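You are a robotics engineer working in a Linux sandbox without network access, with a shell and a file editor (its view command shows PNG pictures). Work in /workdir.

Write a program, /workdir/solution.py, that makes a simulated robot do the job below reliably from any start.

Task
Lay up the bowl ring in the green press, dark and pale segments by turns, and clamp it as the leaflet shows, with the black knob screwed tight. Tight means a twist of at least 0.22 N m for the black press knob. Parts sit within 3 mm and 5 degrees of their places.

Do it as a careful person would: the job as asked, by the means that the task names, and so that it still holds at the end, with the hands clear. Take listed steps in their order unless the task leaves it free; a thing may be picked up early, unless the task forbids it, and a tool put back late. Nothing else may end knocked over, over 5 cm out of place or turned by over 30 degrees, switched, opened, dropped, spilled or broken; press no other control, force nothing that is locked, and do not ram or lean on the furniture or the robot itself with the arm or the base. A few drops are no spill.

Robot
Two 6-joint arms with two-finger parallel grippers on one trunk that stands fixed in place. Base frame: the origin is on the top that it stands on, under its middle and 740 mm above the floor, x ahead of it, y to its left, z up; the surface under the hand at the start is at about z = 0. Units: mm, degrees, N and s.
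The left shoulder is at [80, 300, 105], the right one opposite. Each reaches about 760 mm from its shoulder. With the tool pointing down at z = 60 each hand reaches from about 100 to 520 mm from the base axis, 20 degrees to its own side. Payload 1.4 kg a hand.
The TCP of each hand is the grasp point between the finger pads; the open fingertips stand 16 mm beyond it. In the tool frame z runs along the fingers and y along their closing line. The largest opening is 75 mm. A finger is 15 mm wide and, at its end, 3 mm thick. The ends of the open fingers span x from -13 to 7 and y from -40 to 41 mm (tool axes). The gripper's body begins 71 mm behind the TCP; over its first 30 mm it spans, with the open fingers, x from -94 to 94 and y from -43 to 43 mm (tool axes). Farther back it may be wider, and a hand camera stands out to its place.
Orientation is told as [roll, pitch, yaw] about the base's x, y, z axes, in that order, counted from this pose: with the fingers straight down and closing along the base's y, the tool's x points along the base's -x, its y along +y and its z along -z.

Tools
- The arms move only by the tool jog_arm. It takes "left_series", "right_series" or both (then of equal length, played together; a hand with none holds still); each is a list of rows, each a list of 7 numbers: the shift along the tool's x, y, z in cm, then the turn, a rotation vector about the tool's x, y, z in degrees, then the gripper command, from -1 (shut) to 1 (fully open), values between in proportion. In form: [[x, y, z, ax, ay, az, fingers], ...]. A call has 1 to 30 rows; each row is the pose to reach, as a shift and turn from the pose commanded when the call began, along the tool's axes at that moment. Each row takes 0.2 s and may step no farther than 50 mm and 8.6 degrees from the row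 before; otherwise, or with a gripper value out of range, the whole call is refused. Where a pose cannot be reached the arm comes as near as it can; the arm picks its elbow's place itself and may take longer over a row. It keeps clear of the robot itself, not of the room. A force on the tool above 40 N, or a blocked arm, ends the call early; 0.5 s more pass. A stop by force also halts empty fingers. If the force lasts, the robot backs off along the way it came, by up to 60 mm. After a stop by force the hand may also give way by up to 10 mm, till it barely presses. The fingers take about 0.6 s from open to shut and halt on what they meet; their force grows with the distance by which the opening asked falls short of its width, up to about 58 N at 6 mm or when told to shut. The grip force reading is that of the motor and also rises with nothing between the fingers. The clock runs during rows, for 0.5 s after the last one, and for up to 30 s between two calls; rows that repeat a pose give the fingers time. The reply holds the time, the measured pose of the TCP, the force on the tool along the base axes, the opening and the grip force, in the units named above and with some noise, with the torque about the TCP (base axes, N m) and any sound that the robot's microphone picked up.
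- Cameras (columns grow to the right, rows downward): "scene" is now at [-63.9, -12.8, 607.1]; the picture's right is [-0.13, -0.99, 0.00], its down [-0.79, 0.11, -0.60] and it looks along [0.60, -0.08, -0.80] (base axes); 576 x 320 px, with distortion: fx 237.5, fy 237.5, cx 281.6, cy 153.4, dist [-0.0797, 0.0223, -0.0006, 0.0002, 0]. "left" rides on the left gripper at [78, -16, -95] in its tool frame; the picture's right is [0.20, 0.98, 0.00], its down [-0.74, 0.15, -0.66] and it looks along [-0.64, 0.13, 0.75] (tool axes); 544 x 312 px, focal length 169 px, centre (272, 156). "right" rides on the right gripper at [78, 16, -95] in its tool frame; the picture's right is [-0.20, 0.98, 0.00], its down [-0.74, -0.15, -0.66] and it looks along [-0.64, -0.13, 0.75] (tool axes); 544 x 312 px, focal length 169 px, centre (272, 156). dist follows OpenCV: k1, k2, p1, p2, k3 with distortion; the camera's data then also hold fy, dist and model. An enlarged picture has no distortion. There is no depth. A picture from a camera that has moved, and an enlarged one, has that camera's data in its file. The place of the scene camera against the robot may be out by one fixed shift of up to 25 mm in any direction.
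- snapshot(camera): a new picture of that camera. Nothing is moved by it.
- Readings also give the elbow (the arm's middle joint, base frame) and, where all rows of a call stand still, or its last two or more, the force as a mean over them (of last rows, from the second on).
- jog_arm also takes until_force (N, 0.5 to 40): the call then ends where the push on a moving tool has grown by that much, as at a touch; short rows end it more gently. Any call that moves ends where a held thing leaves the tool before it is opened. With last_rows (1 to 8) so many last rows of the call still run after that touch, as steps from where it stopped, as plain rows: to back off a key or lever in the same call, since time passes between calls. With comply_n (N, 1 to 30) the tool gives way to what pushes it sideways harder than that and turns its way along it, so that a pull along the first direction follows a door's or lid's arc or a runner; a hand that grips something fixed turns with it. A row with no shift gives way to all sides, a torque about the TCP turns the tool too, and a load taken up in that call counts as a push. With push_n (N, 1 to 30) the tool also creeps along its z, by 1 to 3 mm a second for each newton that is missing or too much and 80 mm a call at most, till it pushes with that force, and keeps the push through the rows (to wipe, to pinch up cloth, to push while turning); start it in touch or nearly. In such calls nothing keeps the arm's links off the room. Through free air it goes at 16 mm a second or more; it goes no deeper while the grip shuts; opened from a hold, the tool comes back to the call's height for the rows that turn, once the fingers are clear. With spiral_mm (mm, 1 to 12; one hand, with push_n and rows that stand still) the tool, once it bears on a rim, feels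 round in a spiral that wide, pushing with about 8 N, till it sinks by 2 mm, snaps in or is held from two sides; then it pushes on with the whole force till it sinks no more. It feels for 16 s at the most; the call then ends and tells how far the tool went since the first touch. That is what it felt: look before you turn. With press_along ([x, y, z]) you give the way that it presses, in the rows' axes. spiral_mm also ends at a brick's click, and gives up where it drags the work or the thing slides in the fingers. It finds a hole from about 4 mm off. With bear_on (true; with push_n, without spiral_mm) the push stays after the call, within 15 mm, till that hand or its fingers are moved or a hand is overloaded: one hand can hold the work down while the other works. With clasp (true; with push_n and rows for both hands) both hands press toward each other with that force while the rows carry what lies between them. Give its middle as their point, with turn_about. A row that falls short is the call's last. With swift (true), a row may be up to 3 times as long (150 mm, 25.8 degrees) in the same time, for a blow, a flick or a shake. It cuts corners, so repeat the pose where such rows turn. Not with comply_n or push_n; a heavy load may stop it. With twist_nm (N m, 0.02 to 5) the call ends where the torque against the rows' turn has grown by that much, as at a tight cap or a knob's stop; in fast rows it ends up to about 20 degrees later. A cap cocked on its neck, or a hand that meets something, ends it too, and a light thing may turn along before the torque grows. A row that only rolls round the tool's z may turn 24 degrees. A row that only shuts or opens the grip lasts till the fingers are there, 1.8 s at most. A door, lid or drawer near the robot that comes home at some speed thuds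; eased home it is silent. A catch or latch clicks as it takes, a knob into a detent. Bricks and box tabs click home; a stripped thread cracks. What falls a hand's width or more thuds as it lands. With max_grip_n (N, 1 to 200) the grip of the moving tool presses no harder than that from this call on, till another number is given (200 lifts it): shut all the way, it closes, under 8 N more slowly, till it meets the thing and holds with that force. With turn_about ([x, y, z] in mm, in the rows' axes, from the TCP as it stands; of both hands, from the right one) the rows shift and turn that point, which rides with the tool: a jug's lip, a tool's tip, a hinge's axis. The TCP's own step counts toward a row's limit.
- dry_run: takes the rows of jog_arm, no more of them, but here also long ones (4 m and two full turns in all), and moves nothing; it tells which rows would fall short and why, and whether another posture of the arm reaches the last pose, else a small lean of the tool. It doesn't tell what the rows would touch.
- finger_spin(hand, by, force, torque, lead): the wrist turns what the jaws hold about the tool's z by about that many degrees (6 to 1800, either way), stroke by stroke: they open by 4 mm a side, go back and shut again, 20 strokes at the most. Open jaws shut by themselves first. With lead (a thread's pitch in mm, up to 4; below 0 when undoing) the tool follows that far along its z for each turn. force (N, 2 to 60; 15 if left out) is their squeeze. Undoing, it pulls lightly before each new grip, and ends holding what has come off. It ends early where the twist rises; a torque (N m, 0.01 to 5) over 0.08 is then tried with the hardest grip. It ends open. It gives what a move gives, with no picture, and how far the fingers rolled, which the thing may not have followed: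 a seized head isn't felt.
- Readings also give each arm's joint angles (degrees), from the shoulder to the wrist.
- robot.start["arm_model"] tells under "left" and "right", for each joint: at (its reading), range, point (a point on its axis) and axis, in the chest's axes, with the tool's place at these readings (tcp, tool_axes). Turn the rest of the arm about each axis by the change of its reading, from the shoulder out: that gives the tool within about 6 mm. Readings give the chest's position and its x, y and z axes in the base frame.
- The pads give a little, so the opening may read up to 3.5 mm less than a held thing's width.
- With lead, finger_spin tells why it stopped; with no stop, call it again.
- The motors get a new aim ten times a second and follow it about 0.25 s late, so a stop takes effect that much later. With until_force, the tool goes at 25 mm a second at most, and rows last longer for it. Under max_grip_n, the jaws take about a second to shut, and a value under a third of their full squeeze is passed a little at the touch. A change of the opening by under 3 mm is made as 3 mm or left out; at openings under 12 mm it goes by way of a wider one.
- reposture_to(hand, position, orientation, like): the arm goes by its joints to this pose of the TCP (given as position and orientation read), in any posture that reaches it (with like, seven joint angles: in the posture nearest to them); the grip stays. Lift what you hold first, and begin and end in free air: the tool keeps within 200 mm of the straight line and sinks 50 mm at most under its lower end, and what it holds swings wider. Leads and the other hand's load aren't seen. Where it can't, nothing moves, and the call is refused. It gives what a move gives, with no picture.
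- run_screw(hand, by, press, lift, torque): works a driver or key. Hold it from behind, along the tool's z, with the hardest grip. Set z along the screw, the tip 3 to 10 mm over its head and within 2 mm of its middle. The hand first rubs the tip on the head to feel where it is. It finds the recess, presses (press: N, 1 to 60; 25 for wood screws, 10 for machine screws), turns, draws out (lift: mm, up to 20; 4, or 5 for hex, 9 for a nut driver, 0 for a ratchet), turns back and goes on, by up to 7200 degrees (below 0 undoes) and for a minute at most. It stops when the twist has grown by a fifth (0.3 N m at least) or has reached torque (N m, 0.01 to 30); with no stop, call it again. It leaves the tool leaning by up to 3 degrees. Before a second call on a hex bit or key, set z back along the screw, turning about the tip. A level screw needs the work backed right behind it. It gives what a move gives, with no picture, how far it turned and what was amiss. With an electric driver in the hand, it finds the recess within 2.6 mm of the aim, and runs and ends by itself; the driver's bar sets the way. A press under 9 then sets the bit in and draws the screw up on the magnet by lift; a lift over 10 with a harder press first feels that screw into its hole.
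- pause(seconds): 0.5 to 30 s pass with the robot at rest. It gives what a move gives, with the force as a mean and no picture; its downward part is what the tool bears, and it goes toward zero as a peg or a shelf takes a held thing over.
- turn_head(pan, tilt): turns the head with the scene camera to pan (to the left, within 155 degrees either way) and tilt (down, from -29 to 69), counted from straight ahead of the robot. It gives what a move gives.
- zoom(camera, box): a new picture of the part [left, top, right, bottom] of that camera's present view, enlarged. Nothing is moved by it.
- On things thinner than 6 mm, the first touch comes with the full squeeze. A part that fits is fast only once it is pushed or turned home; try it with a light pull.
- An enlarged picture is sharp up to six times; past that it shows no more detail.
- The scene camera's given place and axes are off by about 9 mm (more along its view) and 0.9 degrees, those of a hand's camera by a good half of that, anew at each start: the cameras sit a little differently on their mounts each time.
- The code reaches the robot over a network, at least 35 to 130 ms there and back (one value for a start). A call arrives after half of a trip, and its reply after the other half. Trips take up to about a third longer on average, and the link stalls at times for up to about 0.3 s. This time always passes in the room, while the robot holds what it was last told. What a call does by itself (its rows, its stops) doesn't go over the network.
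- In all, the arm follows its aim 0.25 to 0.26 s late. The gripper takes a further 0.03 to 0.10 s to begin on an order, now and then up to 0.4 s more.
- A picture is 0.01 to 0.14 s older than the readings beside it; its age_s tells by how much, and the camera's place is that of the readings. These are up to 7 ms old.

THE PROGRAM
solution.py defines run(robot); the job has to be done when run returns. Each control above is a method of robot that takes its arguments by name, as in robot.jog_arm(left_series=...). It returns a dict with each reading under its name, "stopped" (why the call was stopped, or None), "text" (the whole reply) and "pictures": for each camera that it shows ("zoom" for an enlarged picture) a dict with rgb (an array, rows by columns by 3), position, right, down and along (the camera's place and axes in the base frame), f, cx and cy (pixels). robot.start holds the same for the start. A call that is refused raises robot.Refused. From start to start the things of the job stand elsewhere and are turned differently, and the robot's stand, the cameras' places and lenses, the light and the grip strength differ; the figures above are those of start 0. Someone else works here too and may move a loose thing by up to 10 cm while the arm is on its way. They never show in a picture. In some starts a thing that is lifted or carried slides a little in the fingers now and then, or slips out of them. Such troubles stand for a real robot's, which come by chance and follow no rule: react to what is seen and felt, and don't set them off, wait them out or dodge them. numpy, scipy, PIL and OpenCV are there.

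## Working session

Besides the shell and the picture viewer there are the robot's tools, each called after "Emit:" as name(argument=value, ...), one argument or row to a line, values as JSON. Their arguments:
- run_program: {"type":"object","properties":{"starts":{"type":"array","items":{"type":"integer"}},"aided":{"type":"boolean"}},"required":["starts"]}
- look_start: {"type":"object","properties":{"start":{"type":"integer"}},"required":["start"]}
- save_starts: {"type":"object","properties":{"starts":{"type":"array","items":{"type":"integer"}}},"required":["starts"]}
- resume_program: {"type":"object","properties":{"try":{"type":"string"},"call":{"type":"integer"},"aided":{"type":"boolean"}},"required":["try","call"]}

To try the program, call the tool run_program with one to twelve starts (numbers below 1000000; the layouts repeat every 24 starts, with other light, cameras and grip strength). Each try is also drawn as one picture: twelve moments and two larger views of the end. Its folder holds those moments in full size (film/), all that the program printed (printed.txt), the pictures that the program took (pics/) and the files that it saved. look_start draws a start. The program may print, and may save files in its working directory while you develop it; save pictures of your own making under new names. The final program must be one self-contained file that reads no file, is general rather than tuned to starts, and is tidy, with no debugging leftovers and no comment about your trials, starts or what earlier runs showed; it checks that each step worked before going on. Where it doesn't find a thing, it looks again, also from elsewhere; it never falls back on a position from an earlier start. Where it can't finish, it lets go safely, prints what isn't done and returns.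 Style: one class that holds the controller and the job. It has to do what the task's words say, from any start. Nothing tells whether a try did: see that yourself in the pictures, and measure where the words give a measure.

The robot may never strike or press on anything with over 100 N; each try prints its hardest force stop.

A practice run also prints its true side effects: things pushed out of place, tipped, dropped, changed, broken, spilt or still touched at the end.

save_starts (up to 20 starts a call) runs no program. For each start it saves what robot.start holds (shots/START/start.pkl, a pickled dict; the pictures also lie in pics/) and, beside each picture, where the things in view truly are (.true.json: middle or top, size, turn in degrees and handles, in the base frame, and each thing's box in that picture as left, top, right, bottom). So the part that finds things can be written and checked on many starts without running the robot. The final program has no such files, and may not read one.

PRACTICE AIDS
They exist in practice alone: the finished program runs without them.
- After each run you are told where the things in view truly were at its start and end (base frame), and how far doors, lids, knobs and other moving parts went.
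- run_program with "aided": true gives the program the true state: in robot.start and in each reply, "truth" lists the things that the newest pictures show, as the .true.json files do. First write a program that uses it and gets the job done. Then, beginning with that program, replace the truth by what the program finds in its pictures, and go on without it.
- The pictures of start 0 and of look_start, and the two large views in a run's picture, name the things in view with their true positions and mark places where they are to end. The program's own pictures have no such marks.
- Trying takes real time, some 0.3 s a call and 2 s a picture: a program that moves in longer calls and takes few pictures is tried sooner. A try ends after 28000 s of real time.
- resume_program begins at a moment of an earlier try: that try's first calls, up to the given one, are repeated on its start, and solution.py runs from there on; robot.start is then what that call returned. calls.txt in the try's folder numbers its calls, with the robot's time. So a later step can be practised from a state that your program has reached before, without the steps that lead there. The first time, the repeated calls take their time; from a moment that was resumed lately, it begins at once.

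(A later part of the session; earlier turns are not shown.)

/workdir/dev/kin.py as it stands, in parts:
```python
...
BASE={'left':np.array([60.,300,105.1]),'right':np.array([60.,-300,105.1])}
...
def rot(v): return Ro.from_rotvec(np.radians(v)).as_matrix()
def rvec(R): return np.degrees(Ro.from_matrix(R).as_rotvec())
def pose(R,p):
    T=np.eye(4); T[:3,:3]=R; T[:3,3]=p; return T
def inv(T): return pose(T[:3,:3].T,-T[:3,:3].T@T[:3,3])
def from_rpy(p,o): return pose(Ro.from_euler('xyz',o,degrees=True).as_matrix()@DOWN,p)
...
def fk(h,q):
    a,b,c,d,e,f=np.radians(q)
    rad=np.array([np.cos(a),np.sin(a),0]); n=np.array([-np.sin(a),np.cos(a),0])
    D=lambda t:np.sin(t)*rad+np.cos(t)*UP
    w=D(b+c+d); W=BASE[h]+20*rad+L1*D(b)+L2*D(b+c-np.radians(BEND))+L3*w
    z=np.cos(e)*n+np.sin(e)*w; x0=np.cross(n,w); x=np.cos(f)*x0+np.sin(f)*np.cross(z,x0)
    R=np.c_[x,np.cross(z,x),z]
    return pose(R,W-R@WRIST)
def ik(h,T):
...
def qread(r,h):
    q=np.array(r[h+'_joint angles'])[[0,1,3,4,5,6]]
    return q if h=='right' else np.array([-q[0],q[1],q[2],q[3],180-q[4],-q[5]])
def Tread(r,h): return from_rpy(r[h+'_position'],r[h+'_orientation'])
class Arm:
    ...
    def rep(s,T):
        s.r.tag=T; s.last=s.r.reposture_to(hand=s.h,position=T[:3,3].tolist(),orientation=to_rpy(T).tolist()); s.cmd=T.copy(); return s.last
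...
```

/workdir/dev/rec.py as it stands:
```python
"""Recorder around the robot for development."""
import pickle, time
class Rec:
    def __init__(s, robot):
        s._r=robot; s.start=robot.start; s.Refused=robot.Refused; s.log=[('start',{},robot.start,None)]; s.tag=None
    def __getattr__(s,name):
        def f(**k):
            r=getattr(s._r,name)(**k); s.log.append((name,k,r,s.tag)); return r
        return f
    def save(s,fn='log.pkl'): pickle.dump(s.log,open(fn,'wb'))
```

View /workdir/tmp/m.png

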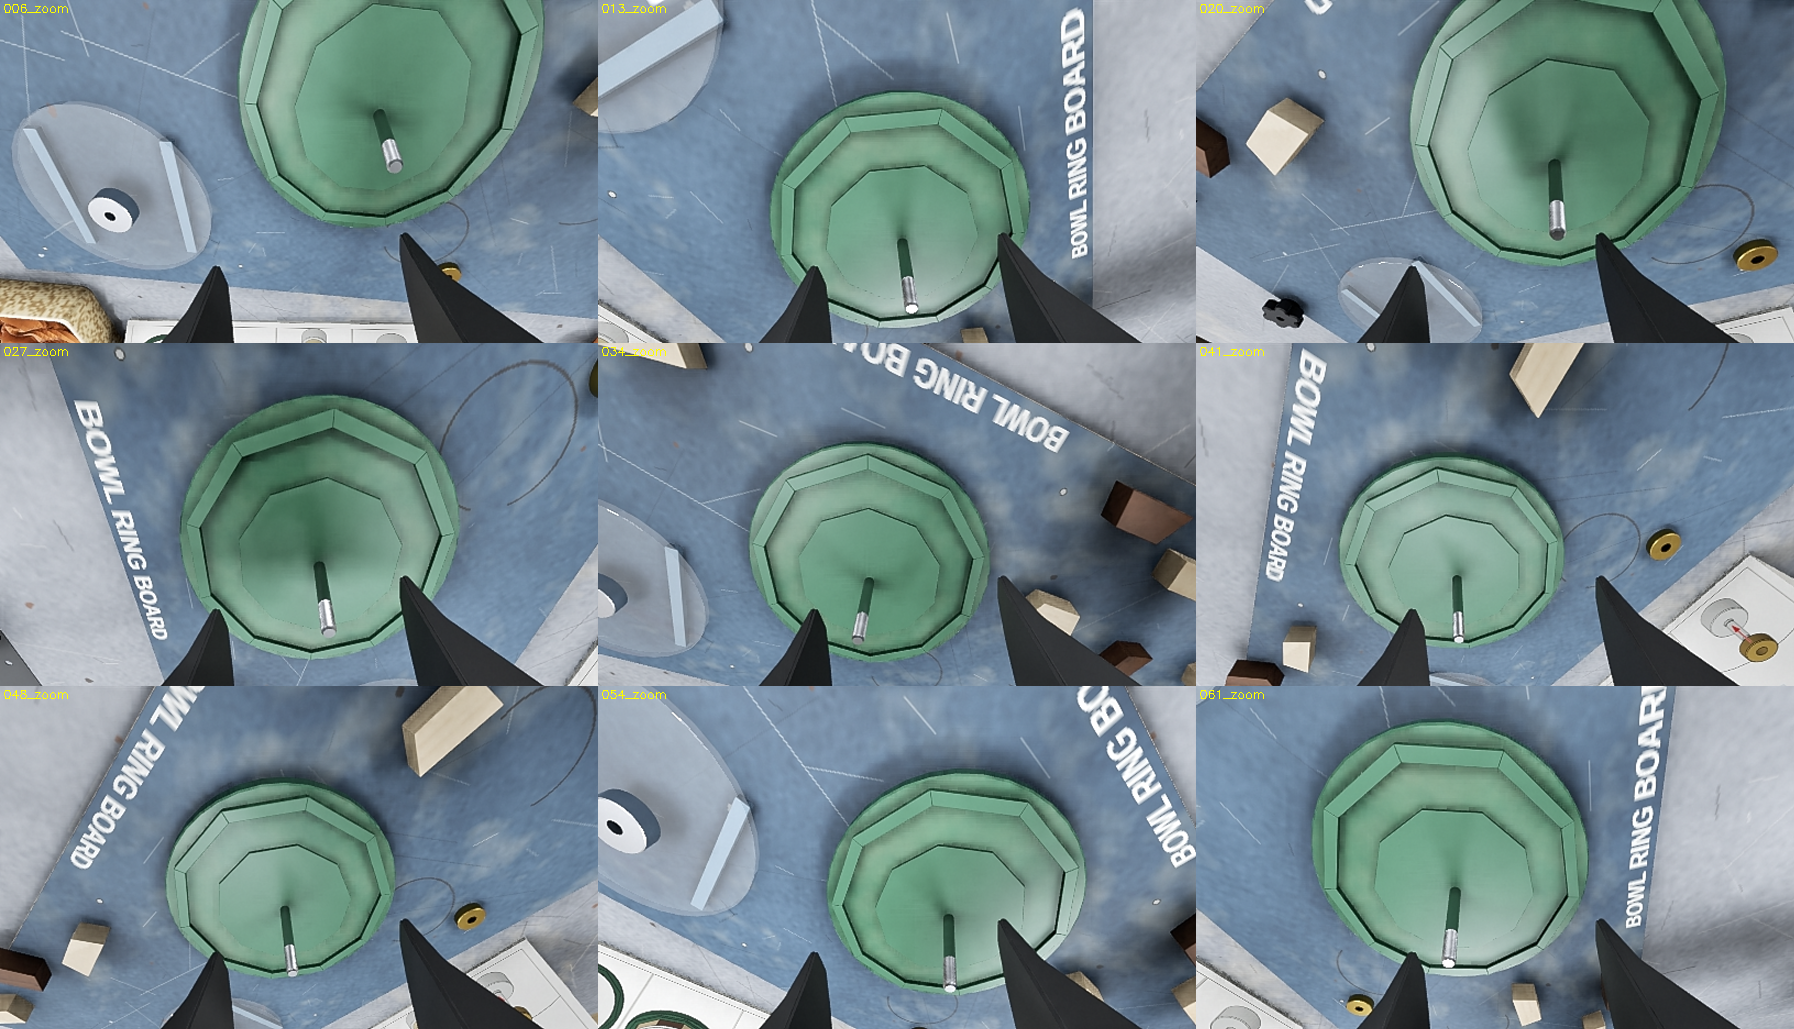

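```bash
cd /workdir && cat > dev/vis0.py <<'E'
import numpy as np, cv2
from types import SimpleNamespace as NS
from kin import *
def prism(poly,z0,z1,smooth=False,skip=()):
    poly=np.asarray(poly,float); n=len(poly); lo=np.c_[poly,np.full(n,z0)]; hi=np.c_[poly,np.full(n,z1)]
    t=np.roll(poly,-1,0)-poly; s=np.c_[t[:,1],-t[:,0],np.zeros(n)]/np.linalg.norm(t,axis=1)[:,None]
    N=np.vstack([s,[0,0,1],[0,0,-1]]); d=np.r_[(s*lo).sum(1),z1,-z0]
    E=[]
    for i in range(n):
        j=(i+1)%n
        if i not in skip: E+=[(hi[i],hi[j],i,n,0),(lo[i],lo[j],i,n+1,1)]
        if not skip: E.append((lo[j],hi[j],i,j,3 if smooth else 2))
    A,B,f1,f2,kind=map(np.array,zip(*E))
    return NS(V=np.vstack([lo,hi]),N=N,d=d,A=A,B=B,f1=f1,f2=f2,kind=kind)
def ngon(r,n,ph=0):
    a=np.radians(ph+np.arange(n)*360/n); return r*np.c_[np.cos(a),np.sin(a)]
def mkview(p):
    rgb=p['rgb'].astype(np.float32)
    return NS(T=pose(np.c_[p['right'],p['down'],p['along']],p['position']),f=p['f'],c=np.array([p['cx'],p['cy']]),rgb=rgb,size=np.array(rgb.shape[1::-1]))
OFF=-0.5
def proj(v,P): return P[...,:2]/P[...,2:]*v.f+v.c+OFF
def tr(T,P): return P@T[:3,:3].T+T[:3,3]
def hidden(eye,P,part,shrink=0.15):
    a=part.N@eye-part.d+shrink; b=(P-eye)@part.N.T
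    with np.errstate(all='ignore'): t=-a/b
    return np.where(b<0,t,0).max(1).clip(0)<np.where(b>0,t,1).min(1).clip(None,1)
def samples(v,M,parts,gap,use=None):
    """M: object->camera. returns object points, tangents, part idx, kind, outline flag, side sign"""
    eye=inv(M)[:3,3]; out=[]
    for k,p in enumerate(parts):
        if use is not None and k not in use: continue
        fr=p.N@eye>p.d; a,b=fr[p.f1],fr[p.f2]; ok=(a^b)|(a&b&(p.kind<3))
        for i in np.flatnonzero(ok):
            ends=tr(M,np.array([p.A[i],p.B[i]]))
            if ends[:,2].min()<10: continue
            u=proj(v,ends); n=int(np.clip(np.linalg.norm(u[1]-u[0])/gap,1,25)); s=(np.arange(n)+.5)/n
            P=p.A[i]+s[:,None]*(p.B[i]-p.A[i]); out.append(np.c_[P,np.tile([*(p.B[i]-p.A[i]),k,p.kind[i],a[i]^b[i],a[i],i],(n,1))])
    S=np.vstack(out); keep=np.ones(len(S),bool)
    for k,p in enumerate(parts): keep&=~hidden(eye,S[:,:3],p)|(S[:,6]==k)
    u=proj(v,tr(M,S[:,:3])); keep&=((u>2)&(u<v.size-3)).all(1)
    return S[keep]
def geom(v,M,S):
    Pc=tr(M,S[:,:3]); u=proj(v,Pc); t=proj(v,Pc+1e-3*S[:,3:6]@M[:3,:3].T)-u; t/=np.linalg.norm(t,axis=1)[:,None]
    n=np.c_[-t[:,1],t[:,0]]; g=np.c_[n,-(n*Pc[:,:2]).sum(1)/Pc[:,2]]*v.f/Pc[:,2:]
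    return Pc,u,t,n,g
def profile(img,u,t,n,d):
    acc=0
    for s in(-1.2,0,1.2):
        X=(u[:,None]+s*t[:,None]+d[None,:,None]*n[:,None]).astype(np.float32)
        acc=acc+cv2.remap(img,X[...,0],X[...,1],cv2.INTER_LINEAR,borderMode=cv2.BORDER_REPLICATE)
    return acc/3
def draw(v,M,S,sc=2,img=None,col=(255,0,255)):
    if img is None: img=cv2.resize(v.rgb.astype(np.uint8),None,fx=sc,fy=sc,interpolation=cv2.INTER_CUBIC)
    for x in (proj(v,tr(M,S[:,:3]))+.5)*sc-.5: cv2.circle(img,(int(round(x[0]*16)),int(round(x[1]*16))),12,col,-1,cv2.LINE_AA,4)
    return img
E
cat > dev/pressgeo.py <<'E'
import sys,pickle; sys.path.insert(0,'/workdir/dev')
from vis0 import *
np.set_printoptions(precision=2,suppress=True,linewidth=200)
def press(g):
    zb,zr,zi,ari,aro,aip,rs=g; c=np.cos(np.radians(18))
    I,O=ngon(ari/c,10),ngon(aro/c,10)
    return [prism(ngon(91.7,40),14,zb,True),prism(ngon(aip/c,10),zb,zi,skip=(99,)),prism(ngon(rs,24),zb,100,True)]+[prism([O[i],O[(i+1)%10],I[(i+1)%10],I[i]],zb,zr,skip=(1,3)) for i in range(10)]
def feats(v):
    r=cv2.GaussianBlur(v.rgb,(0,0),.7)+8; L=np.log(r)
    v.green=np.clip((L[...,1]-np.maximum(L[...,0]*.5+L[...,2]*.5,L[...,2]-.02))/.12,0,1).astype(np.float32); v.lum=L.mean(2); v.black=r[...,1]-r[...,0]
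def solve(M,Pc,g,score,d,sig,prior,c0):
    ctr=M[:3,3]; J=np.c_[g,np.cross(Pc-ctr,g)*np.pi/180]; x=np.zeros(6); Pm,x0=prior
    for s in sig:
        e=d[None]-(J@x)[:,None]; w=score*np.exp(-e*e/(2*s*s)); W=w.sum(1); m=(w*d).sum(1)/(W+1e-9); W=W/(W+c0)/max(s,1)**2
        x=np.linalg.solve(J.T@(J*W[:,None])+Pm,J.T@(W*m)+Pm@x0)
    return pose(rot(x[3:])@M[:3,:3],ctr+x[:3]),m-J@x,W,J,m
def fit(v,M0,parts,coarse=True):
    M=M0.copy(); Pm=np.diag([1/15**2]*3+[1/3**2]*3)
    pr=lambda M:(Pm,np.r_[M0[:3,3]-M[:3,3],rvec(M0[:3,:3]@M[:3,:3].T)])
    if coarse:
      for rng in(50,15):
        S=samples(v,M,parts,6,use=[0]); S=S[S[:,8]>0]; Pc,u,t,n,g=geom(v,M,S); sg=np.sign(((u-proj(v,tr(M,np.array([0,0,19.]))))*n).sum(1))
        d=np.arange(-rng,rng+1.); p=profile(v.green,u,t,n,d); sc=np.clip(-sg[:,None]*np.gradient(p,axis=1),0,None)
        sc*=profile(v.lum,u+4*sg[:,None]*n,t,n,d)>np.log(70)
        M,*_=solve(M,Pc,g,sc,d,np.geomspace(rng/2,2,12),pr(M),.3)
    for rng in(8,4,4):
        S=samples(v,M,parts,5); S=S[(S[:,6]>0)]; Pc,u,t,n,g=geom(v,M,S)
        d=np.arange(-rng,rng+.1,.5); p=profile(v.lum,u,t,n,d); gr=np.gradient(p,axis=1)*2
        inward=np.c_[-S[:,4],S[:,3],0*S[:,0]]@M[:3,:3].T; sg=np.sign((g*inward).sum(1)); sg=np.where(S[:,7]==1,-sg,sg)
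        sc=np.where((S[:,6]==2)[:,None],np.abs(gr),np.clip(sg[:,None]*gr,0,None)); sc=np.clip(sc-.01,0,None)**2; sc/=sc.max(1,keepdims=True)+.03**2
        sc*=(profile(v.lum,u,t,n,np.array([-5,0,5.])).max(1)>np.log(75))[:,None]
        M,res,W,J,m=solve(M,Pc,g,sc,d,np.geomspace(rng/2,.8,10),pr(M),.7)
    return M,S,res,W,J,g
if __name__=='__main__':
  views=[]
  for run,h,C in [('005_start0','right',[370,-220,0]),('005_start8','left',[420,130,0])]:
    L=pickle.load(open(f'/workdir/runs/{run}/log.pkl','rb'))
    for i,(nm,k,r,T) in enumerate(L):
        if nm=='zoom': v=mkview(r['pictures']['zoom']); feats(v); v.h=h; v.P=pose(np.eye(3),C); v.M=inv(v.T)@v.P; v.read=L[i+1][2]; v.read.pop('pictures'); views.append(v)
  G=np.array([24,30,26,75.5,82,50.5,4.])
  for it in range(5):
    parts=press(G); H=np.zeros((7,7)); b=np.zeros(7); rms=[]
    for v in views:
        v.M,S,res,W,J,g=fit(v,v.M,parts,it<2); v.S=S
        go=g@v.M[:3,:3]; k=S[:,6]; kind=S[:,7]; nrm=np.c_[S[:,4],-S[:,3],0*k]; nrm/=np.linalg.norm(nrm,axis=1)[:,None]+1e-9; gn=(go*nrm).sum(1)
        r=np.hypot(S[:,0],S[:,1]); gr=(go[:,:2]*S[:,:2]).sum(1)/r; outer=(nrm[:,:2]*S[:,:2]).sum(1)>0
        Jg=np.c_[go[:,2]*(kind==1),go[:,2]*((kind==0)&(k>2)),go[:,2]*((kind==0)&(k==1)),-gn*((k>2)&~outer),gn*((k>2)&outer),gn*(k==1),gr*(k==2)]
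        K=Jg-J@np.linalg.solve(J.T@(J*W[:,None]),J.T@(Jg*W[:,None])); H+=K.T@(K*W[:,None]); b+=K.T@(W*res); rms.append(np.sqrt((W*res**2).sum()/W.sum()))
    H+=np.diag([1,1,1,1,1,1,1])*5; G+=np.linalg.solve(H,b)*1.5; print(G,np.mean(rms))
  pickle.dump([(v.h,v.T,v.P@inv(v.M),v.read) for v in views],open('/workdir/tmp/cams.pkl','wb'))
  ims=[draw(v,v.M,v.S) for v in views[0:48:12]]
  cv2.imwrite('/workdir/tmp/m.png',np.vstack([np.hstack(ims[:2]),np.hstack(ims[2:])])[...,::-1])
E
time python3 dev/pressgeo.py
```

```text
[25.1  30.14 27.18 75.91 83.07 51.74  3.7 ] 0.6376669050990432
[25.81 30.42 28.9  76.58 84.07 52.95  3.57] 0.4392497109702169
[26.01 30.61 29.05 76.76 84.26 53.12  3.52] 0.343526663510796
[26.05 30.65 29.1  76.79 84.3  53.15  3.52] 0.34177732537155886
[26.06 30.66 29.11 76.8  84.31 53.16  3.51] 0.3414813621155204
real	0m12.111s
user	0m11.168s
sys	0m0.667s
```

View /workdir/tmp/m.png

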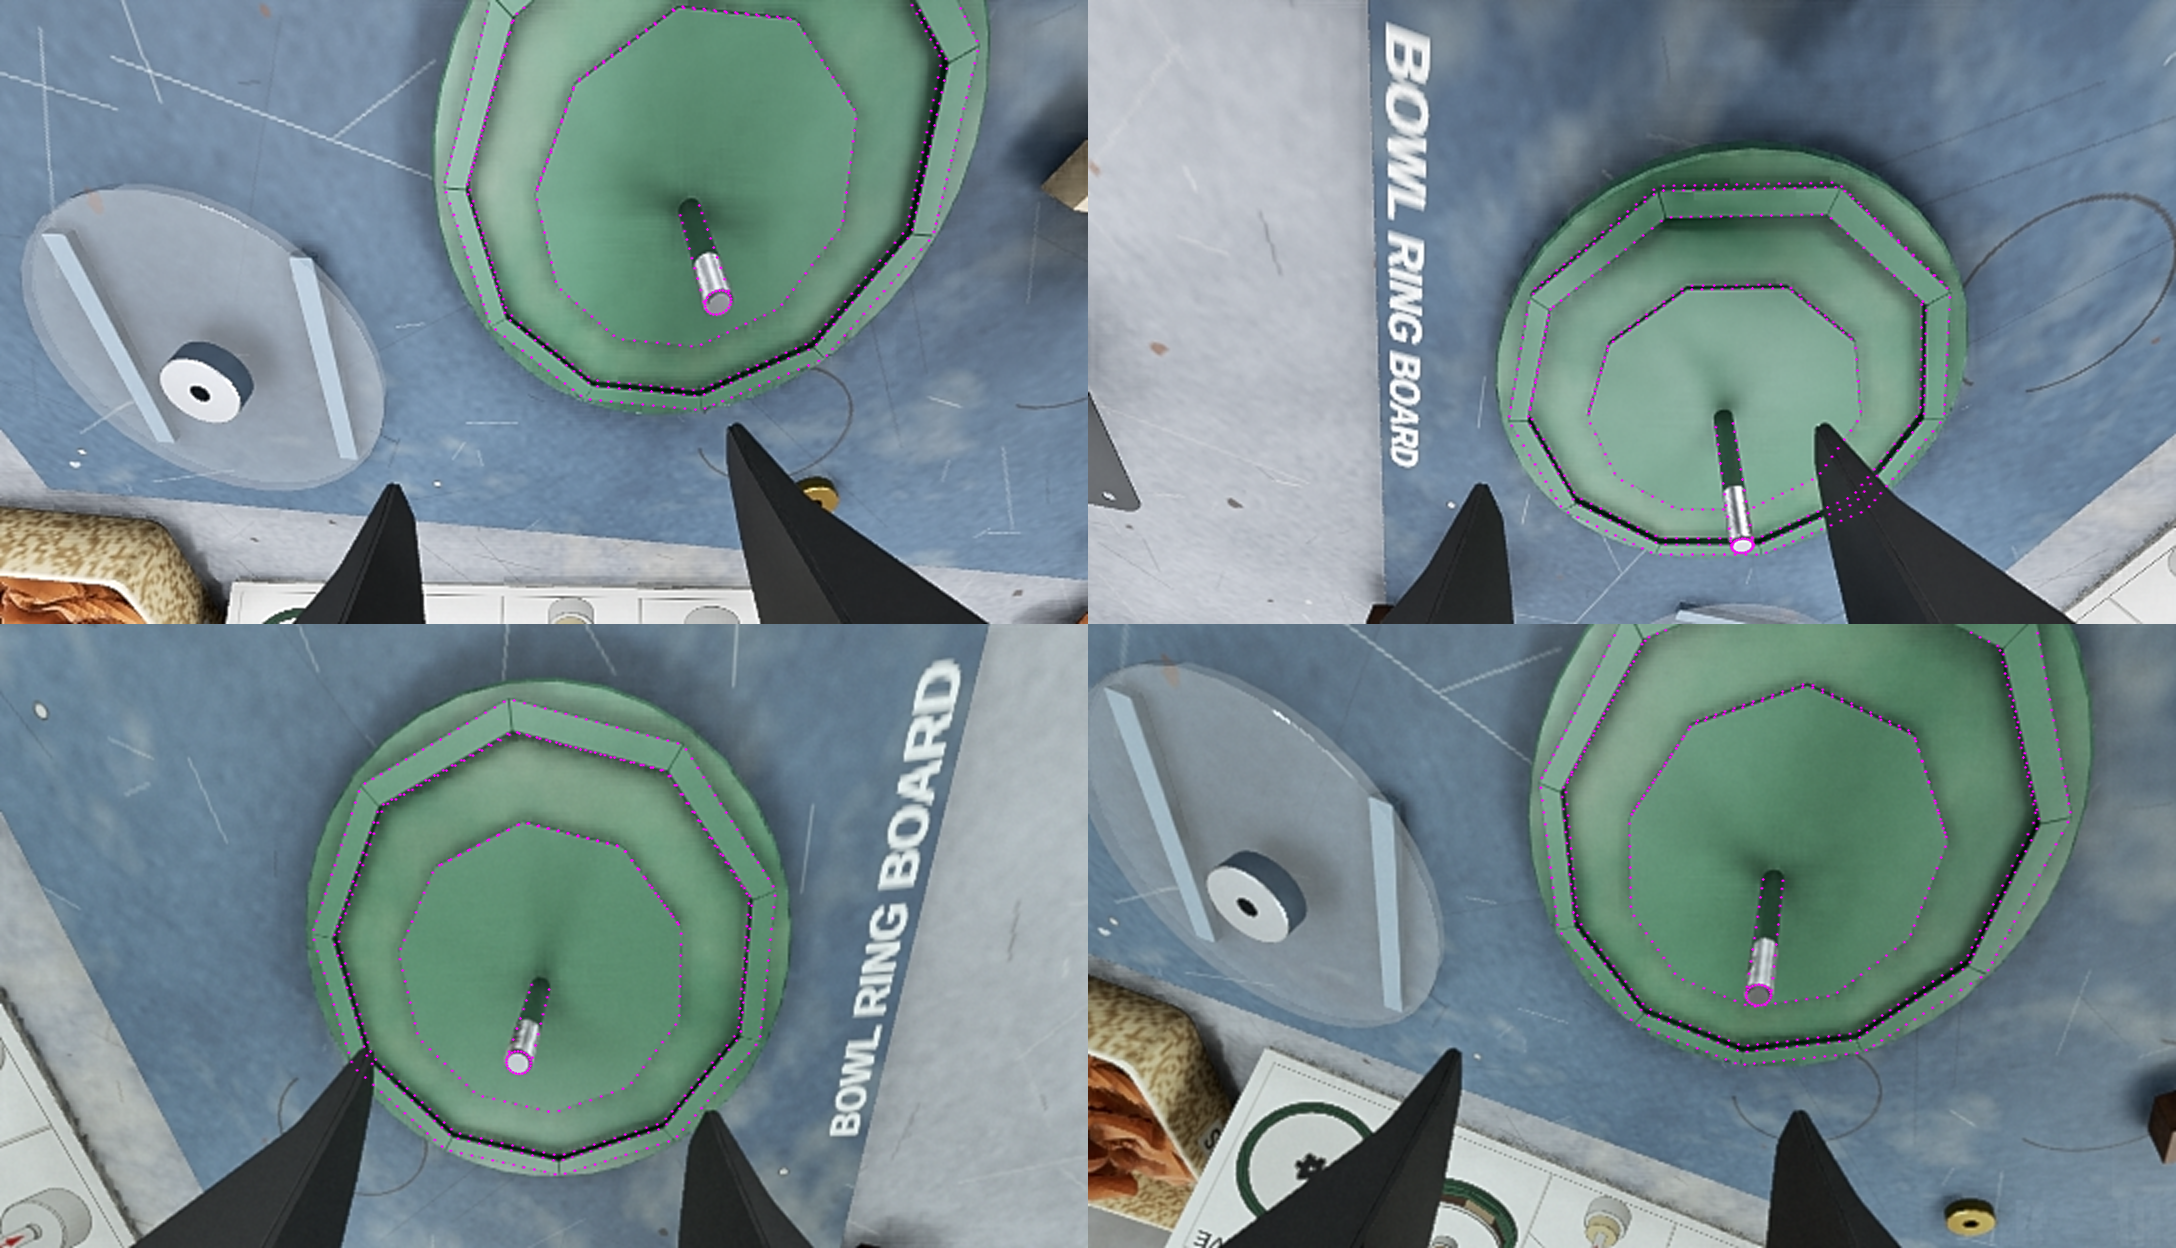

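```bash
cd /workdir && cat > dev/pressgeo2.py <<'E'
import sys,pickle; sys.path.insert(0,'/workdir/dev')
from pressgeo import *
cams=pickle.load(open('/workdir/tmp/cams.pkl','rb'))
views=[];k=0
for run,h,C in [('005_start0','right',[370,-220,0]),('005_start8','left',[420,130,0])]:
    L=pickle.load(open(f'/workdir/runs/{run}/log.pkl','rb'))
    for i,(nm,kk,r,T) in enumerate(L):
        if nm=='zoom': v=mkview(r['pictures']['zoom']); v.M=inv(cams[k][2])@pose(np.eye(3),C); views.append(v); k+=1
# polar ortho-image at z=26 from views where the wall is hidden
ang=np.radians(np.arange(0,360,.5)); rr=np.arange(88,98,.1)
acc=np.zeros((len(rr),len(ang),3)); cnt=np.zeros(len(ang))
for v in views:
    eye=inv(v.M)[:3,3]; P=np.stack([rr[:,None]*np.cos(ang),rr[:,None]*np.sin(ang),26+0*rr[:,None]*ang],-1); u=proj(v,tr(v.M,P)).astype(np.float32)
    im=cv2.remap(v.rgb,u[...,0],u[...,1],cv2.INTER_CUBIC); ok=(eye[0]*np.cos(ang)+eye[1]*np.sin(ang)<90)&(im.mean(2).min(0)>45)&(im[-1,:,2]>im[-1,:,1])
    acc+=im*ok[None,:,None]; cnt+=ok
A=acc/cnt[None,:,None]; g=A[...,1]-A[...,2]; mid=(g[:10].mean(0)+g[-10:].mean(0))/2; r=rr[0]+.1*(g>mid).sum(0)
print(np.nanmean(r)); F=np.fft.rfft(r-r.mean()); i=np.argsort(-abs(F))[:4]; print(i,abs(F[i])/360,np.degrees(np.angle(F[i])))
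E
python3 dev/pressgeo2.py
```

```text
93.02819444444445
[ 1 40  2  9] [0.36 0.12 0.1  0.05] [-170.44    0.59 -132.64   -5.76]
```

```bash
cd /workdir && python3 - <<'E'
import re
s=open('dev/pressgeo.py').read()
s=s.replace("v.lum=L.mean(2);","v.lum=L.mean(2); v.lin=v.rgb.mean(2)/120; v.gb=(v.rgb[...,1]-v.rgb[...,2])/120;")
s=s.replace("ngon(91.7,40)","ngon(92,40)").replace("S=S[(S[:,6]>0)];","S=S[(S[:,6]>0)|((S[:,7]==0)&(S[:,8]>0))];")
s=s.replace("p=profile(v.lum,u,t,n,d); gr=np.gradient(p,axis=1)*2","p=np.where(S[:,6:7]==0,profile(v.gb,u,t,n,d),profile(v.lin,u,t,n,d)); gr=np.gradient(p,axis=1)*2")
s=s.replace("G=np.array([24,30,26,75.5,82,50.5,4.])","G=np.array([26,31,29,75.8,83,52,4.])").replace("go[:,2]*(kind==1),","go[:,2]*((kind==1)|(k==0)),").replace("range(5):","range(8):")
open('dev/pressgeo.py','w').write(s)
E
python3 dev/pressgeo.py | tail -3
cat > dev/an2.py <<'E'
import sys,pickle; sys.path.insert(0,'/workdir/dev')
from kin import *
np.set_printoptions(precision=2,suppress=True,linewidth=200,sign=' ',floatmode='fixed')
from scipy.optimize import least_squares
cams=pickle.load(open('/workdir/tmp/cams.pkl','rb'))
for h in['right','left']:
    D=[c for c in cams if c[0]==h]
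    Xs=[inv(Tread(c[3],h))@c[1] for c in D]; X=pose(Ro.from_matrix([x[:3,:3] for x in Xs]).mean().as_matrix(),np.mean([x[:3,3] for x in Xs],0)); print(X)
    Q=np.array([ik(h,c[1]@inv(X)) for c in D])
    def model(p,q):
        return fk(h,q+p[:6])@pose(rot(p[9:12]),p[6:9])@X
    def res(p):
        out=[]
        for q,c in zip(Q,D):
            E=model(p,q); out+=[*(c[2][:3,3]-E[:3,3]),*(3*rvec(c[2][:3,:3]@E[:3,:3].T))]
        return np.r_[out,p*.05]
    r0=res(np.zeros(12))[:-12].reshape(-1,6); print('raw mean',r0.mean(0)/[1,1,1,3,3,3],'std',r0.std(0)/[1,1,1,3,3,3])
    p=least_squares(res,np.zeros(12)).x; print('fit',p); r=res(p)[:-12].reshape(-1,6)/[1,1,1,3,3,3]; print('res std',r.std(0))
    for i,(q,c) in enumerate(zip(Q,D)):
        if i<14: print(q.round(0),'dq',ik(h,c[2]@inv(pose(rot(p[9:12]),p[6:9])@X))-q-p[:6],'dir',np.sign(q-Q[i-1]).astype(int))
E
python3 dev/an2.py
```

```text
[27.49 32.43 30.36 75.72 82.98 52.29  3.54] 0.28068923940558116
[27.5  32.44 30.37 75.72 82.98 52.29  3.54] 0.28058353042920076
[27.5  32.44 30.37 75.72 82.98 52.29  3.54] 0.28054466592067245
[[ -0.20  -0.74  -0.64  77.81]
 [  0.98  -0.15  -0.13  16.10]
 [  0.00  -0.66   0.75 -94.05]
 [  0.00   0.00   0.00   1.00]]
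raw mean [  4.60  19.60  -3.36  -2.44  -0.67 -16.09] std [ 25.58  15.51   4.31   0.27   0.44   7.19]
fit [ 0.70  0.78  0.47 -0.63  3.15  8.96  2.73  1.89 -4.15  0.65  0.01  7.52]
res std [  9.65  14.45   2.55   1.12   1.34   7.25]
[ 9.00 18.00 73.00 83.00 92.00 -7.00] dq [-1.74 -2.32  2.77 -0.03  0.17  0.01] dir [-1  1 -1  1 -1 -1]
[ 14.00  14.00  88.00  82.00  87.00 -66.00] dq [ 0.11 -0.21  0.41 -0.81 -2.06  1.95] dir [ 1 -1  1 -1 -1 -1]
[ 12.00  14.00  85.00  80.00  97.00  30.00] dq [-0.97 -1.10  1.27  1.00 -1.35  0.45] dir [-1 -1 -1 -1  1  1]
[ 10.00   9.00  95.00  76.00  86.00  86.00] dq [ 0.94 -3.55  4.21 -2.85  0.33  2.35] dir [-1 -1  1 -1 -1  1]
[ 21.00  10.00  89.00  83.00  89.00 -11.00] dq [-0.46  2.80 -3.37 -0.13 -2.08  1.42] dir [ 1  1 -1  1  1 -1]
[ 21.00  11.00  84.00  79.00  91.00  68.00] dq [-0.83  1.36 -1.59 -0.30  1.29  0.72] dir [ 1  1 -1 -1  1  1]
[ 21.00   2.00  94.00  75.00  93.00  53.00] dq [ 0.84  2.25 -2.31  0.44  1.85  2.51] dir [ 1 -1  1 -1  1 -1]
[ 11.00   4.00  98.00  72.00  90.00 -41.00] dq [ 1.94 -0.15  0.05  0.76  1.10  3.39] dir [-1  1  1 -1 -1 -1]
[ 15.00   3.00  98.00  78.00  81.00 -72.00] dq [ 2.78  0.38 -0.22 -2.62  0.34  4.74] dir [ 1 -1 -1  1 -1 -1]
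[ 15.00  13.00  90.00  75.00  91.00 -98.00] dq [ 0.09  0.88 -1.08  1.69  0.16  1.99] dir [ 1  1 -1 -1  1 -1]
[  9.00  11.00  89.00  80.00  86.00 -47.00] dq [ 0.81 -1.95  2.43 -1.44 -0.66  2.15] dir [-1 -1 -1  1 -1  1]
[ 20.00  11.00  87.00  76.00  89.00 -12.00] dq [-1.02  2.60 -3.32  0.58  0.12  0.54] dir [ 1  1 -1 -1  1  1]
[ 17.00   8.00  93.00  82.00  92.00  80.00] dq [ 1.01 -0.25  0.41 -0.85 -0.97  2.38] dir [-1 -1  1  1  1  1]
[10.00  8.00 87.00 75.00 89.00 -5.00] dq [  0.60   1.20  -1.62  -0.05  -4.45 -33.71] dir [-1  1 -1 -1 -1 -1]
[[  0.20  -0.74  -0.64  77.59]
 [  0.98   0.15   0.13 -15.85]
 [ -0.00  -0.66   0.75 -95.03]
 [  0.00   0.00   0.00   1.00]]
raw mean [  3.10  22.80  -5.89  -1.93  -0.43 -13.39] std [ 18.96  12.14   1.91   0.46   0.40   0.18]
fit [ 0.65 -0.96  3.46 -2.29  2.39  7.64 -4.75  2.19 -3.73  1.61 -1.12  5.96]
res std [ 9.55  7.55  2.33  1.08  1.18  0.20]
[-17.00  21.00  76.00  77.00  97.00 -85.00] dq [ 0.34  5.66 -8.25  5.50  0.14  0.82] dir [ 1 -1  1 -1  1 -1]
[-29.00  15.00  85.00  76.00  84.00 -70.00] dq [ 2.66 -1.29  1.54 -1.33  0.56  2.72] dir [-1 -1  1 -1 -1  1]
[-28.00  21.00  77.00  76.00  89.00 -41.00] dq [ 0.76 -1.47  1.95 -0.36 -0.28  0.89] dir [ 1  1 -1 -1  1  1]
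[-25.00  21.00  77.00  81.00  81.00 -72.00] dq [ 1.30 -0.23  0.49 -2.81 -0.07  1.57] dir [ 1 -1 -1  1 -1 -1]
[-25.00  32.00  62.00  83.00  91.00 -98.00] dq [-1.05 -0.09  0.36  0.46  0.41 -0.75] dir [-1  1 -1  1  1 -1]
[-21.00  32.00  60.00  83.00  90.00 -13.00] dq [-1.47  2.14 -3.11  1.05 -1.05 -1.19] dir [ 1 -1 -1  1 -1  1]
[-31.00  30.00  61.00  78.00  86.00 -42.00] dq [-0.78 -4.11  6.37 -2.67  1.27 -1.00] dir [-1 -1  1 -1 -1 -1]
[-29.00  30.00  61.00  80.00  88.00  -5.00] dq [-1.02 -3.12  4.98 -2.48 -0.17 -1.02] dir [ 1 -1 -1  1  1  1]
[-36.00  19.00  76.00  76.00  85.00  12.00] dq [ 1.30 -5.72  7.49 -3.79  0.15  1.00] dir [-1 -1  1 -1 -1  1]
[-28.00  27.00  61.00  81.00  87.00 -51.00] dq [-0.33 -2.05  3.04 -0.93  1.60 -0.44] dir [ 1  1 -1  1  1 -1]
[-17.00  23.00  71.00  77.00  99.00  50.00] dq [-0.55  4.68 -6.85  3.25 -0.45 -0.30] dir [ 1 -1  1 -1  1  1]
[-28.00  23.00  71.00  75.00 100.00  12.00] dq [-0.17 -0.98  1.17  2.18 -0.30  0.35] dir [-1 -1  1 -1  1 -1]
[-24.00  29.00  59.00  78.00  92.00 -26.00] dq [-1.09  0.60 -1.04  1.67  1.73 -1.12] dir [ 1  1 -1  1 -1 -1]
[-25.00  18.00  82.00  78.00  89.00 -92.00] dq [ 1.96  1.13 -1.54  0.55  0.04  1.98] dir [-1 -1  1 -1 -1 -1]
```

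```bash
cd /workdir && sed -i 's/v.P=pose(np.eye(3),C)/v.P=pose(rot([0,0,-90]),C)/' dev/pressgeo.py && python3 dev/pressgeo.py | tail -1; python3 dev/an2.py
```

```text
[27.5  32.44 30.37 75.72 82.98 52.29  3.55] 0.28054090201220544
[[ -0.20  -0.74  -0.64  77.81]
 [  0.98  -0.15  -0.13  16.10]
 [  0.00  -0.66   0.75 -94.05]
 [  0.00   0.00   0.00   1.00]]
raw mean [-0.97 -0.29 -3.35 -2.31 -1.01  0.41] std [ 4.21  2.62  4.31  0.26  0.45  0.28]
fit [ 1.32 -0.34  0.63 -0.56  2.80 -0.84 -0.54 -3.14  1.39 -0.39 -0.04  1.57]
res std [ 0.51  0.54  0.46  0.13  0.15  0.22]
[ 9.00 18.00 73.00 83.00 92.00 -7.00] dq [-0.09  0.09 -0.16  0.16 -0.01  0.06] dir [-1  1 -1  1 -1 -1]
[ 14.00  14.00  88.00  82.00  87.00 -66.00] dq [-0.12 -0.16  0.28 -0.31  0.06  0.15] dir [ 1 -1  1 -1 -1 -1]
[ 12.00  14.00  85.00  80.00  97.00  30.00] dq [ 0.06  0.18 -0.15  0.01 -0.24 -0.25] dir [-1 -1 -1 -1  1  1]
[ 10.00   9.00  95.00  76.00  86.00  86.00] dq [ 0.08 -0.04  0.08 -0.07  0.02 -0.14] dir [-1 -1  1 -1 -1  1]
[ 21.00  10.00  89.00  83.00  89.00 -11.00] dq [-0.10  0.22 -0.26 -0.18 -0.16  0.16] dir [ 1  1 -1  1  1 -1]
[ 21.00  11.00  84.00  79.00  91.00  68.00] dq [-0.03 -0.01  0.05  0.01  0.08  0.02] dir [ 1  1 -1 -1  1  1]
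[ 21.00   2.00  94.00  75.00  93.00  53.00] dq [-0.08  0.04 -0.04  0.07  0.01  0.13] dir [ 1 -1  1 -1  1 -1]
[ 11.00   4.00  98.00  72.00  90.00 -41.00] dq [ 0.20 -0.19  0.08 -0.08  0.09  0.09] dir [-1  1  1 -1 -1 -1]
[ 15.00   3.00  98.00  78.00  81.00 -72.00] dq [ 0.02 -0.11  0.16 -0.35  0.24  0.35] dir [ 1 -1 -1  1 -1 -1]
[ 15.00  13.00  90.00  75.00  91.00 -98.00] dq [-0.13  0.08 -0.08  0.09 -0.10  0.03] dir [ 1  1 -1 -1  1 -1]
[  9.00  11.00  89.00  80.00  86.00 -47.00] dq [ 0.22 -0.12  0.22 -0.34  0.07 -0.05] dir [-1 -1 -1  1 -1  1]
[ 20.00  11.00  87.00  76.00  89.00 -12.00] dq [-0.10  0.19 -0.25  0.20 -0.06 -0.10] dir [ 1  1 -1 -1  1  1]
[ 17.00   8.00  93.00  82.00  92.00  80.00] dq [ 0.27 -0.11  0.22 -0.39  0.05  0.04] dir [-1 -1  1  1  1  1]
[10.00  8.00 87.00 75.00 89.00 -5.00] dq [ 0.16  0.19 -0.35  0.34  0.16 -0.06] dir [-1  1 -1 -1 -1 -1]
[[  0.20  -0.74  -0.64  77.59]
 [  0.98   0.15   0.13 -15.85]
 [ -0.00  -0.66   0.75 -95.03]
 [  0.00   0.00   0.00   1.00]]
raw mean [-1.83 -5.41 -5.89 -1.83 -0.73  4.61] std [ 5.58  3.61  1.91  0.47  0.39  0.18]
fit [ 0.12 -1.88  2.97 -2.38  0.72 -2.58 -2.04 -0.65  3.97  0.04 -0.30 -2.08]
res std [ 0.67  0.80  0.92  0.13  0.11  0.12]
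[-17.00  21.00  76.00  77.00  97.00 -85.00] dq [ 0.40  0.04 -0.29  0.25 -0.12  0.22] dir [ 1 -1  1 -1  1 -1]
[-29.00  15.00  85.00  76.00  84.00 -70.00] dq [ 0.00  0.12 -0.42  0.33  0.25 -0.05] dir [-1 -1  1 -1 -1  1]
[-28.00  21.00  77.00  76.00  89.00 -41.00] dq [-0.16 -0.10  0.03  0.06 -0.14 -0.16] dir [ 1  1 -1 -1  1  1]
[-25.00  21.00  77.00  81.00  81.00 -72.00] dq [-0.03 -0.07  0.11 -0.14  0.18  0.07] dir [ 1 -1 -1  1 -1 -1]
[-25.00  32.00  62.00  83.00  91.00 -98.00] dq [-0.04 -0.40  0.92 -0.51 -0.20 -0.03] dir [-1  1 -1  1  1 -1]
[-21.00  32.00  60.00  83.00  90.00 -13.00] dq [ 0.02 -0.06  0.40 -0.24  0.16  0.11] dir [ 1 -1 -1  1 -1  1]
[-31.00  30.00  61.00  78.00  86.00 -42.00] dq [ 0.06 -0.37  0.94 -0.53  0.12 -0.04] dir [-1 -1  1 -1 -1 -1]
[-29.00  30.00  61.00  80.00  88.00  -5.00] dq [-0.12 -0.10  0.52 -0.30 -0.12 -0.10] dir [ 1 -1 -1  1  1  1]
[-36.00  19.00  76.00  76.00  85.00  12.00] dq [-0.03  0.23 -0.38  0.28  0.09 -0.29] dir [-1 -1  1 -1 -1  1]
[-28.00  27.00  61.00  81.00  87.00 -51.00] dq [-0.09 -0.41  0.75 -0.39 -0.22 -0.04] dir [ 1  1 -1  1  1 -1]
[-17.00  23.00  71.00  77.00  99.00  50.00] dq [ 0.02  0.15 -0.32  0.19 -0.12  0.09] dir [ 1 -1  1 -1  1  1]
[-28.00  23.00  71.00  75.00 100.00  12.00] dq [-0.18 -0.02  0.03 -0.09 -0.25 -0.04] dir [-1 -1  1 -1  1 -1]
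[-24.00  29.00  59.00  78.00  92.00 -26.00] dq [ 0.00 -0.22  0.42 -0.15  0.22  0.08] dir [ 1  1 -1  1 -1 -1]
[-25.00  18.00  82.00  78.00  89.00 -92.00] dq [ 0.27  0.04 -0.27  0.19  0.08  0.04] dir [-1 -1  1 -1 -1 -1]
```

```bash
cd /workdir
cat >> dev/kin.py <<'E'
def qbest(r,h):
    q=qread(r,h); T=Tread(r,h); J=jac(h,q); F=fk(h,q); e=np.r_[T[:3,3]-F[:3,3],rvec(T[:3,:3]@F[:3,:3].T)]
    return q+np.linalg.solve(J.T@J+np.eye(6),J.T@e)
def jac(h,q):
    F=fk(h,q); J=[]
    for j in range(6):
        G=fk(h,q+np.eye(6)[j]*.01); J.append(np.r_[G[:3,3]-F[:3,3],rvec(G[:3,:3]@F[:3,:3].T)]*100)
    return np.array(J).T
def play(A,qs,**k):
    Ts=[fk(A.h,q) for q in qs]; rows=[]
    for T in Ts:
        D=inv(A.cmd)@T; rows.append([float(x) for x in[*(D[:3,3]/10),*rvec(D[:3,:3]),A.g]])
    A.r.tag=np.array(qs); A.last=A.r.jog_arm(**{A.h+'_series':rows},**k); A.cmd=Ts[-1]; return qbest(A.last,A.h)
E
cat > solution.py <<'E'
import sys,pickle; sys.path.insert(0,'/workdir/dev')
from kin import *; from rec import Rec
def run(robot):
    R=Rec(robot); rng=np.random.default_rng(2); out=[]
    try:
        far = R.start['head pan, tilt'][0]>0
        h='left' if far else 'right'; C=np.array([420,130,0.]) if far else np.array([370,-220,0.])
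        A=Arm(R,h); b=np.degrees(np.arctan2(*(C-BASE[h])[[1,0]]))
        A.rep(from_rpy(R.start[h+'_position']+np.array([0,0,25.]),[0,-10,0]))
        T0=from_rpy(C+rot([0,0,b])@[-70,0,90],[0,0,b+20]); A.rep(T0); q0=ik(h,T0)
        q=qbest(R.pause(seconds=0.5),h)
        sc=np.array([.5,1,1,1,1,1])
        for i in range(60):
            q=play(A,[q]) if i==0 else q
            a=rng.uniform(.8,2.4,6)*sc*np.where(rng.random(6)<.5+(q0-q)/4,1,-1)
            qn=play(A,[q,q+a,q]); out.append(('pulse',q,a,qn)); q=qn
        for i in range(40):
            t=q0+rng.uniform(-1,1,6); s=np.sign(t-q); D=np.array([.35,.9,.8,.7,.75,.65])
            qn=play(A,[t-s*(D+1.0),t-s*(D+1.0),t,t+s*D,t+s*D]); out.append(('back',q,t,qn)); q=qn
        for i in range(30):
            t=q0+rng.uniform(-1,1,6); D=np.array([.35,.9,.8,.7,.75,.65])
            qn=play(A,[t+D*k*(-1)**n for n,k in enumerate(np.linspace(2.6,1.0,9))]+[t]); out.append(('dith',q,t,qn)); q=qn
    finally: pickle.dump(out,open('out.pkl','wb'))
E
cat > dev/an3.py <<'E'
import sys,pickle,glob; sys.path.insert(0,'/workdir/dev')
from kin import *
np.set_printoptions(precision=2,suppress=True,linewidth=200,sign=' ',floatmode='fixed')
for f in sorted(glob.glob('/workdir/runs/006*/out.pkl')):
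    O=pickle.load(open(f,'rb')); print(f)
    P=[o for o in O if o[0]=='pulse']; a=np.array([o[2] for o in P]); d=np.array([o[3]-o[1] for o in P])
    for j in range(6):
        for s in(1,-1):
            m=a[:,j]*s>0; i=np.argsort(a[m,j]*s)[::2]; print(j,s,' '.join(f'{x*s:.1f}:{y*s:.2f}' for x,y in zip(a[m,j][i],d[m,j][i])))
    for k in['back','dith']:
        P=[o for o in O if o[0]==k]; e=np.array([o[3]-o[2] for o in P]); s=np.array([np.sign(o[2]-o[1]) for o in P])
        for sg in(1,-1): print(k,sg,np.array([e[s[:,j]==sg,j].mean() for j in range(6)]),np.array([e[s[:,j]==sg,j].std() for j in range(6)]))
E
```

```text
(no output)
```

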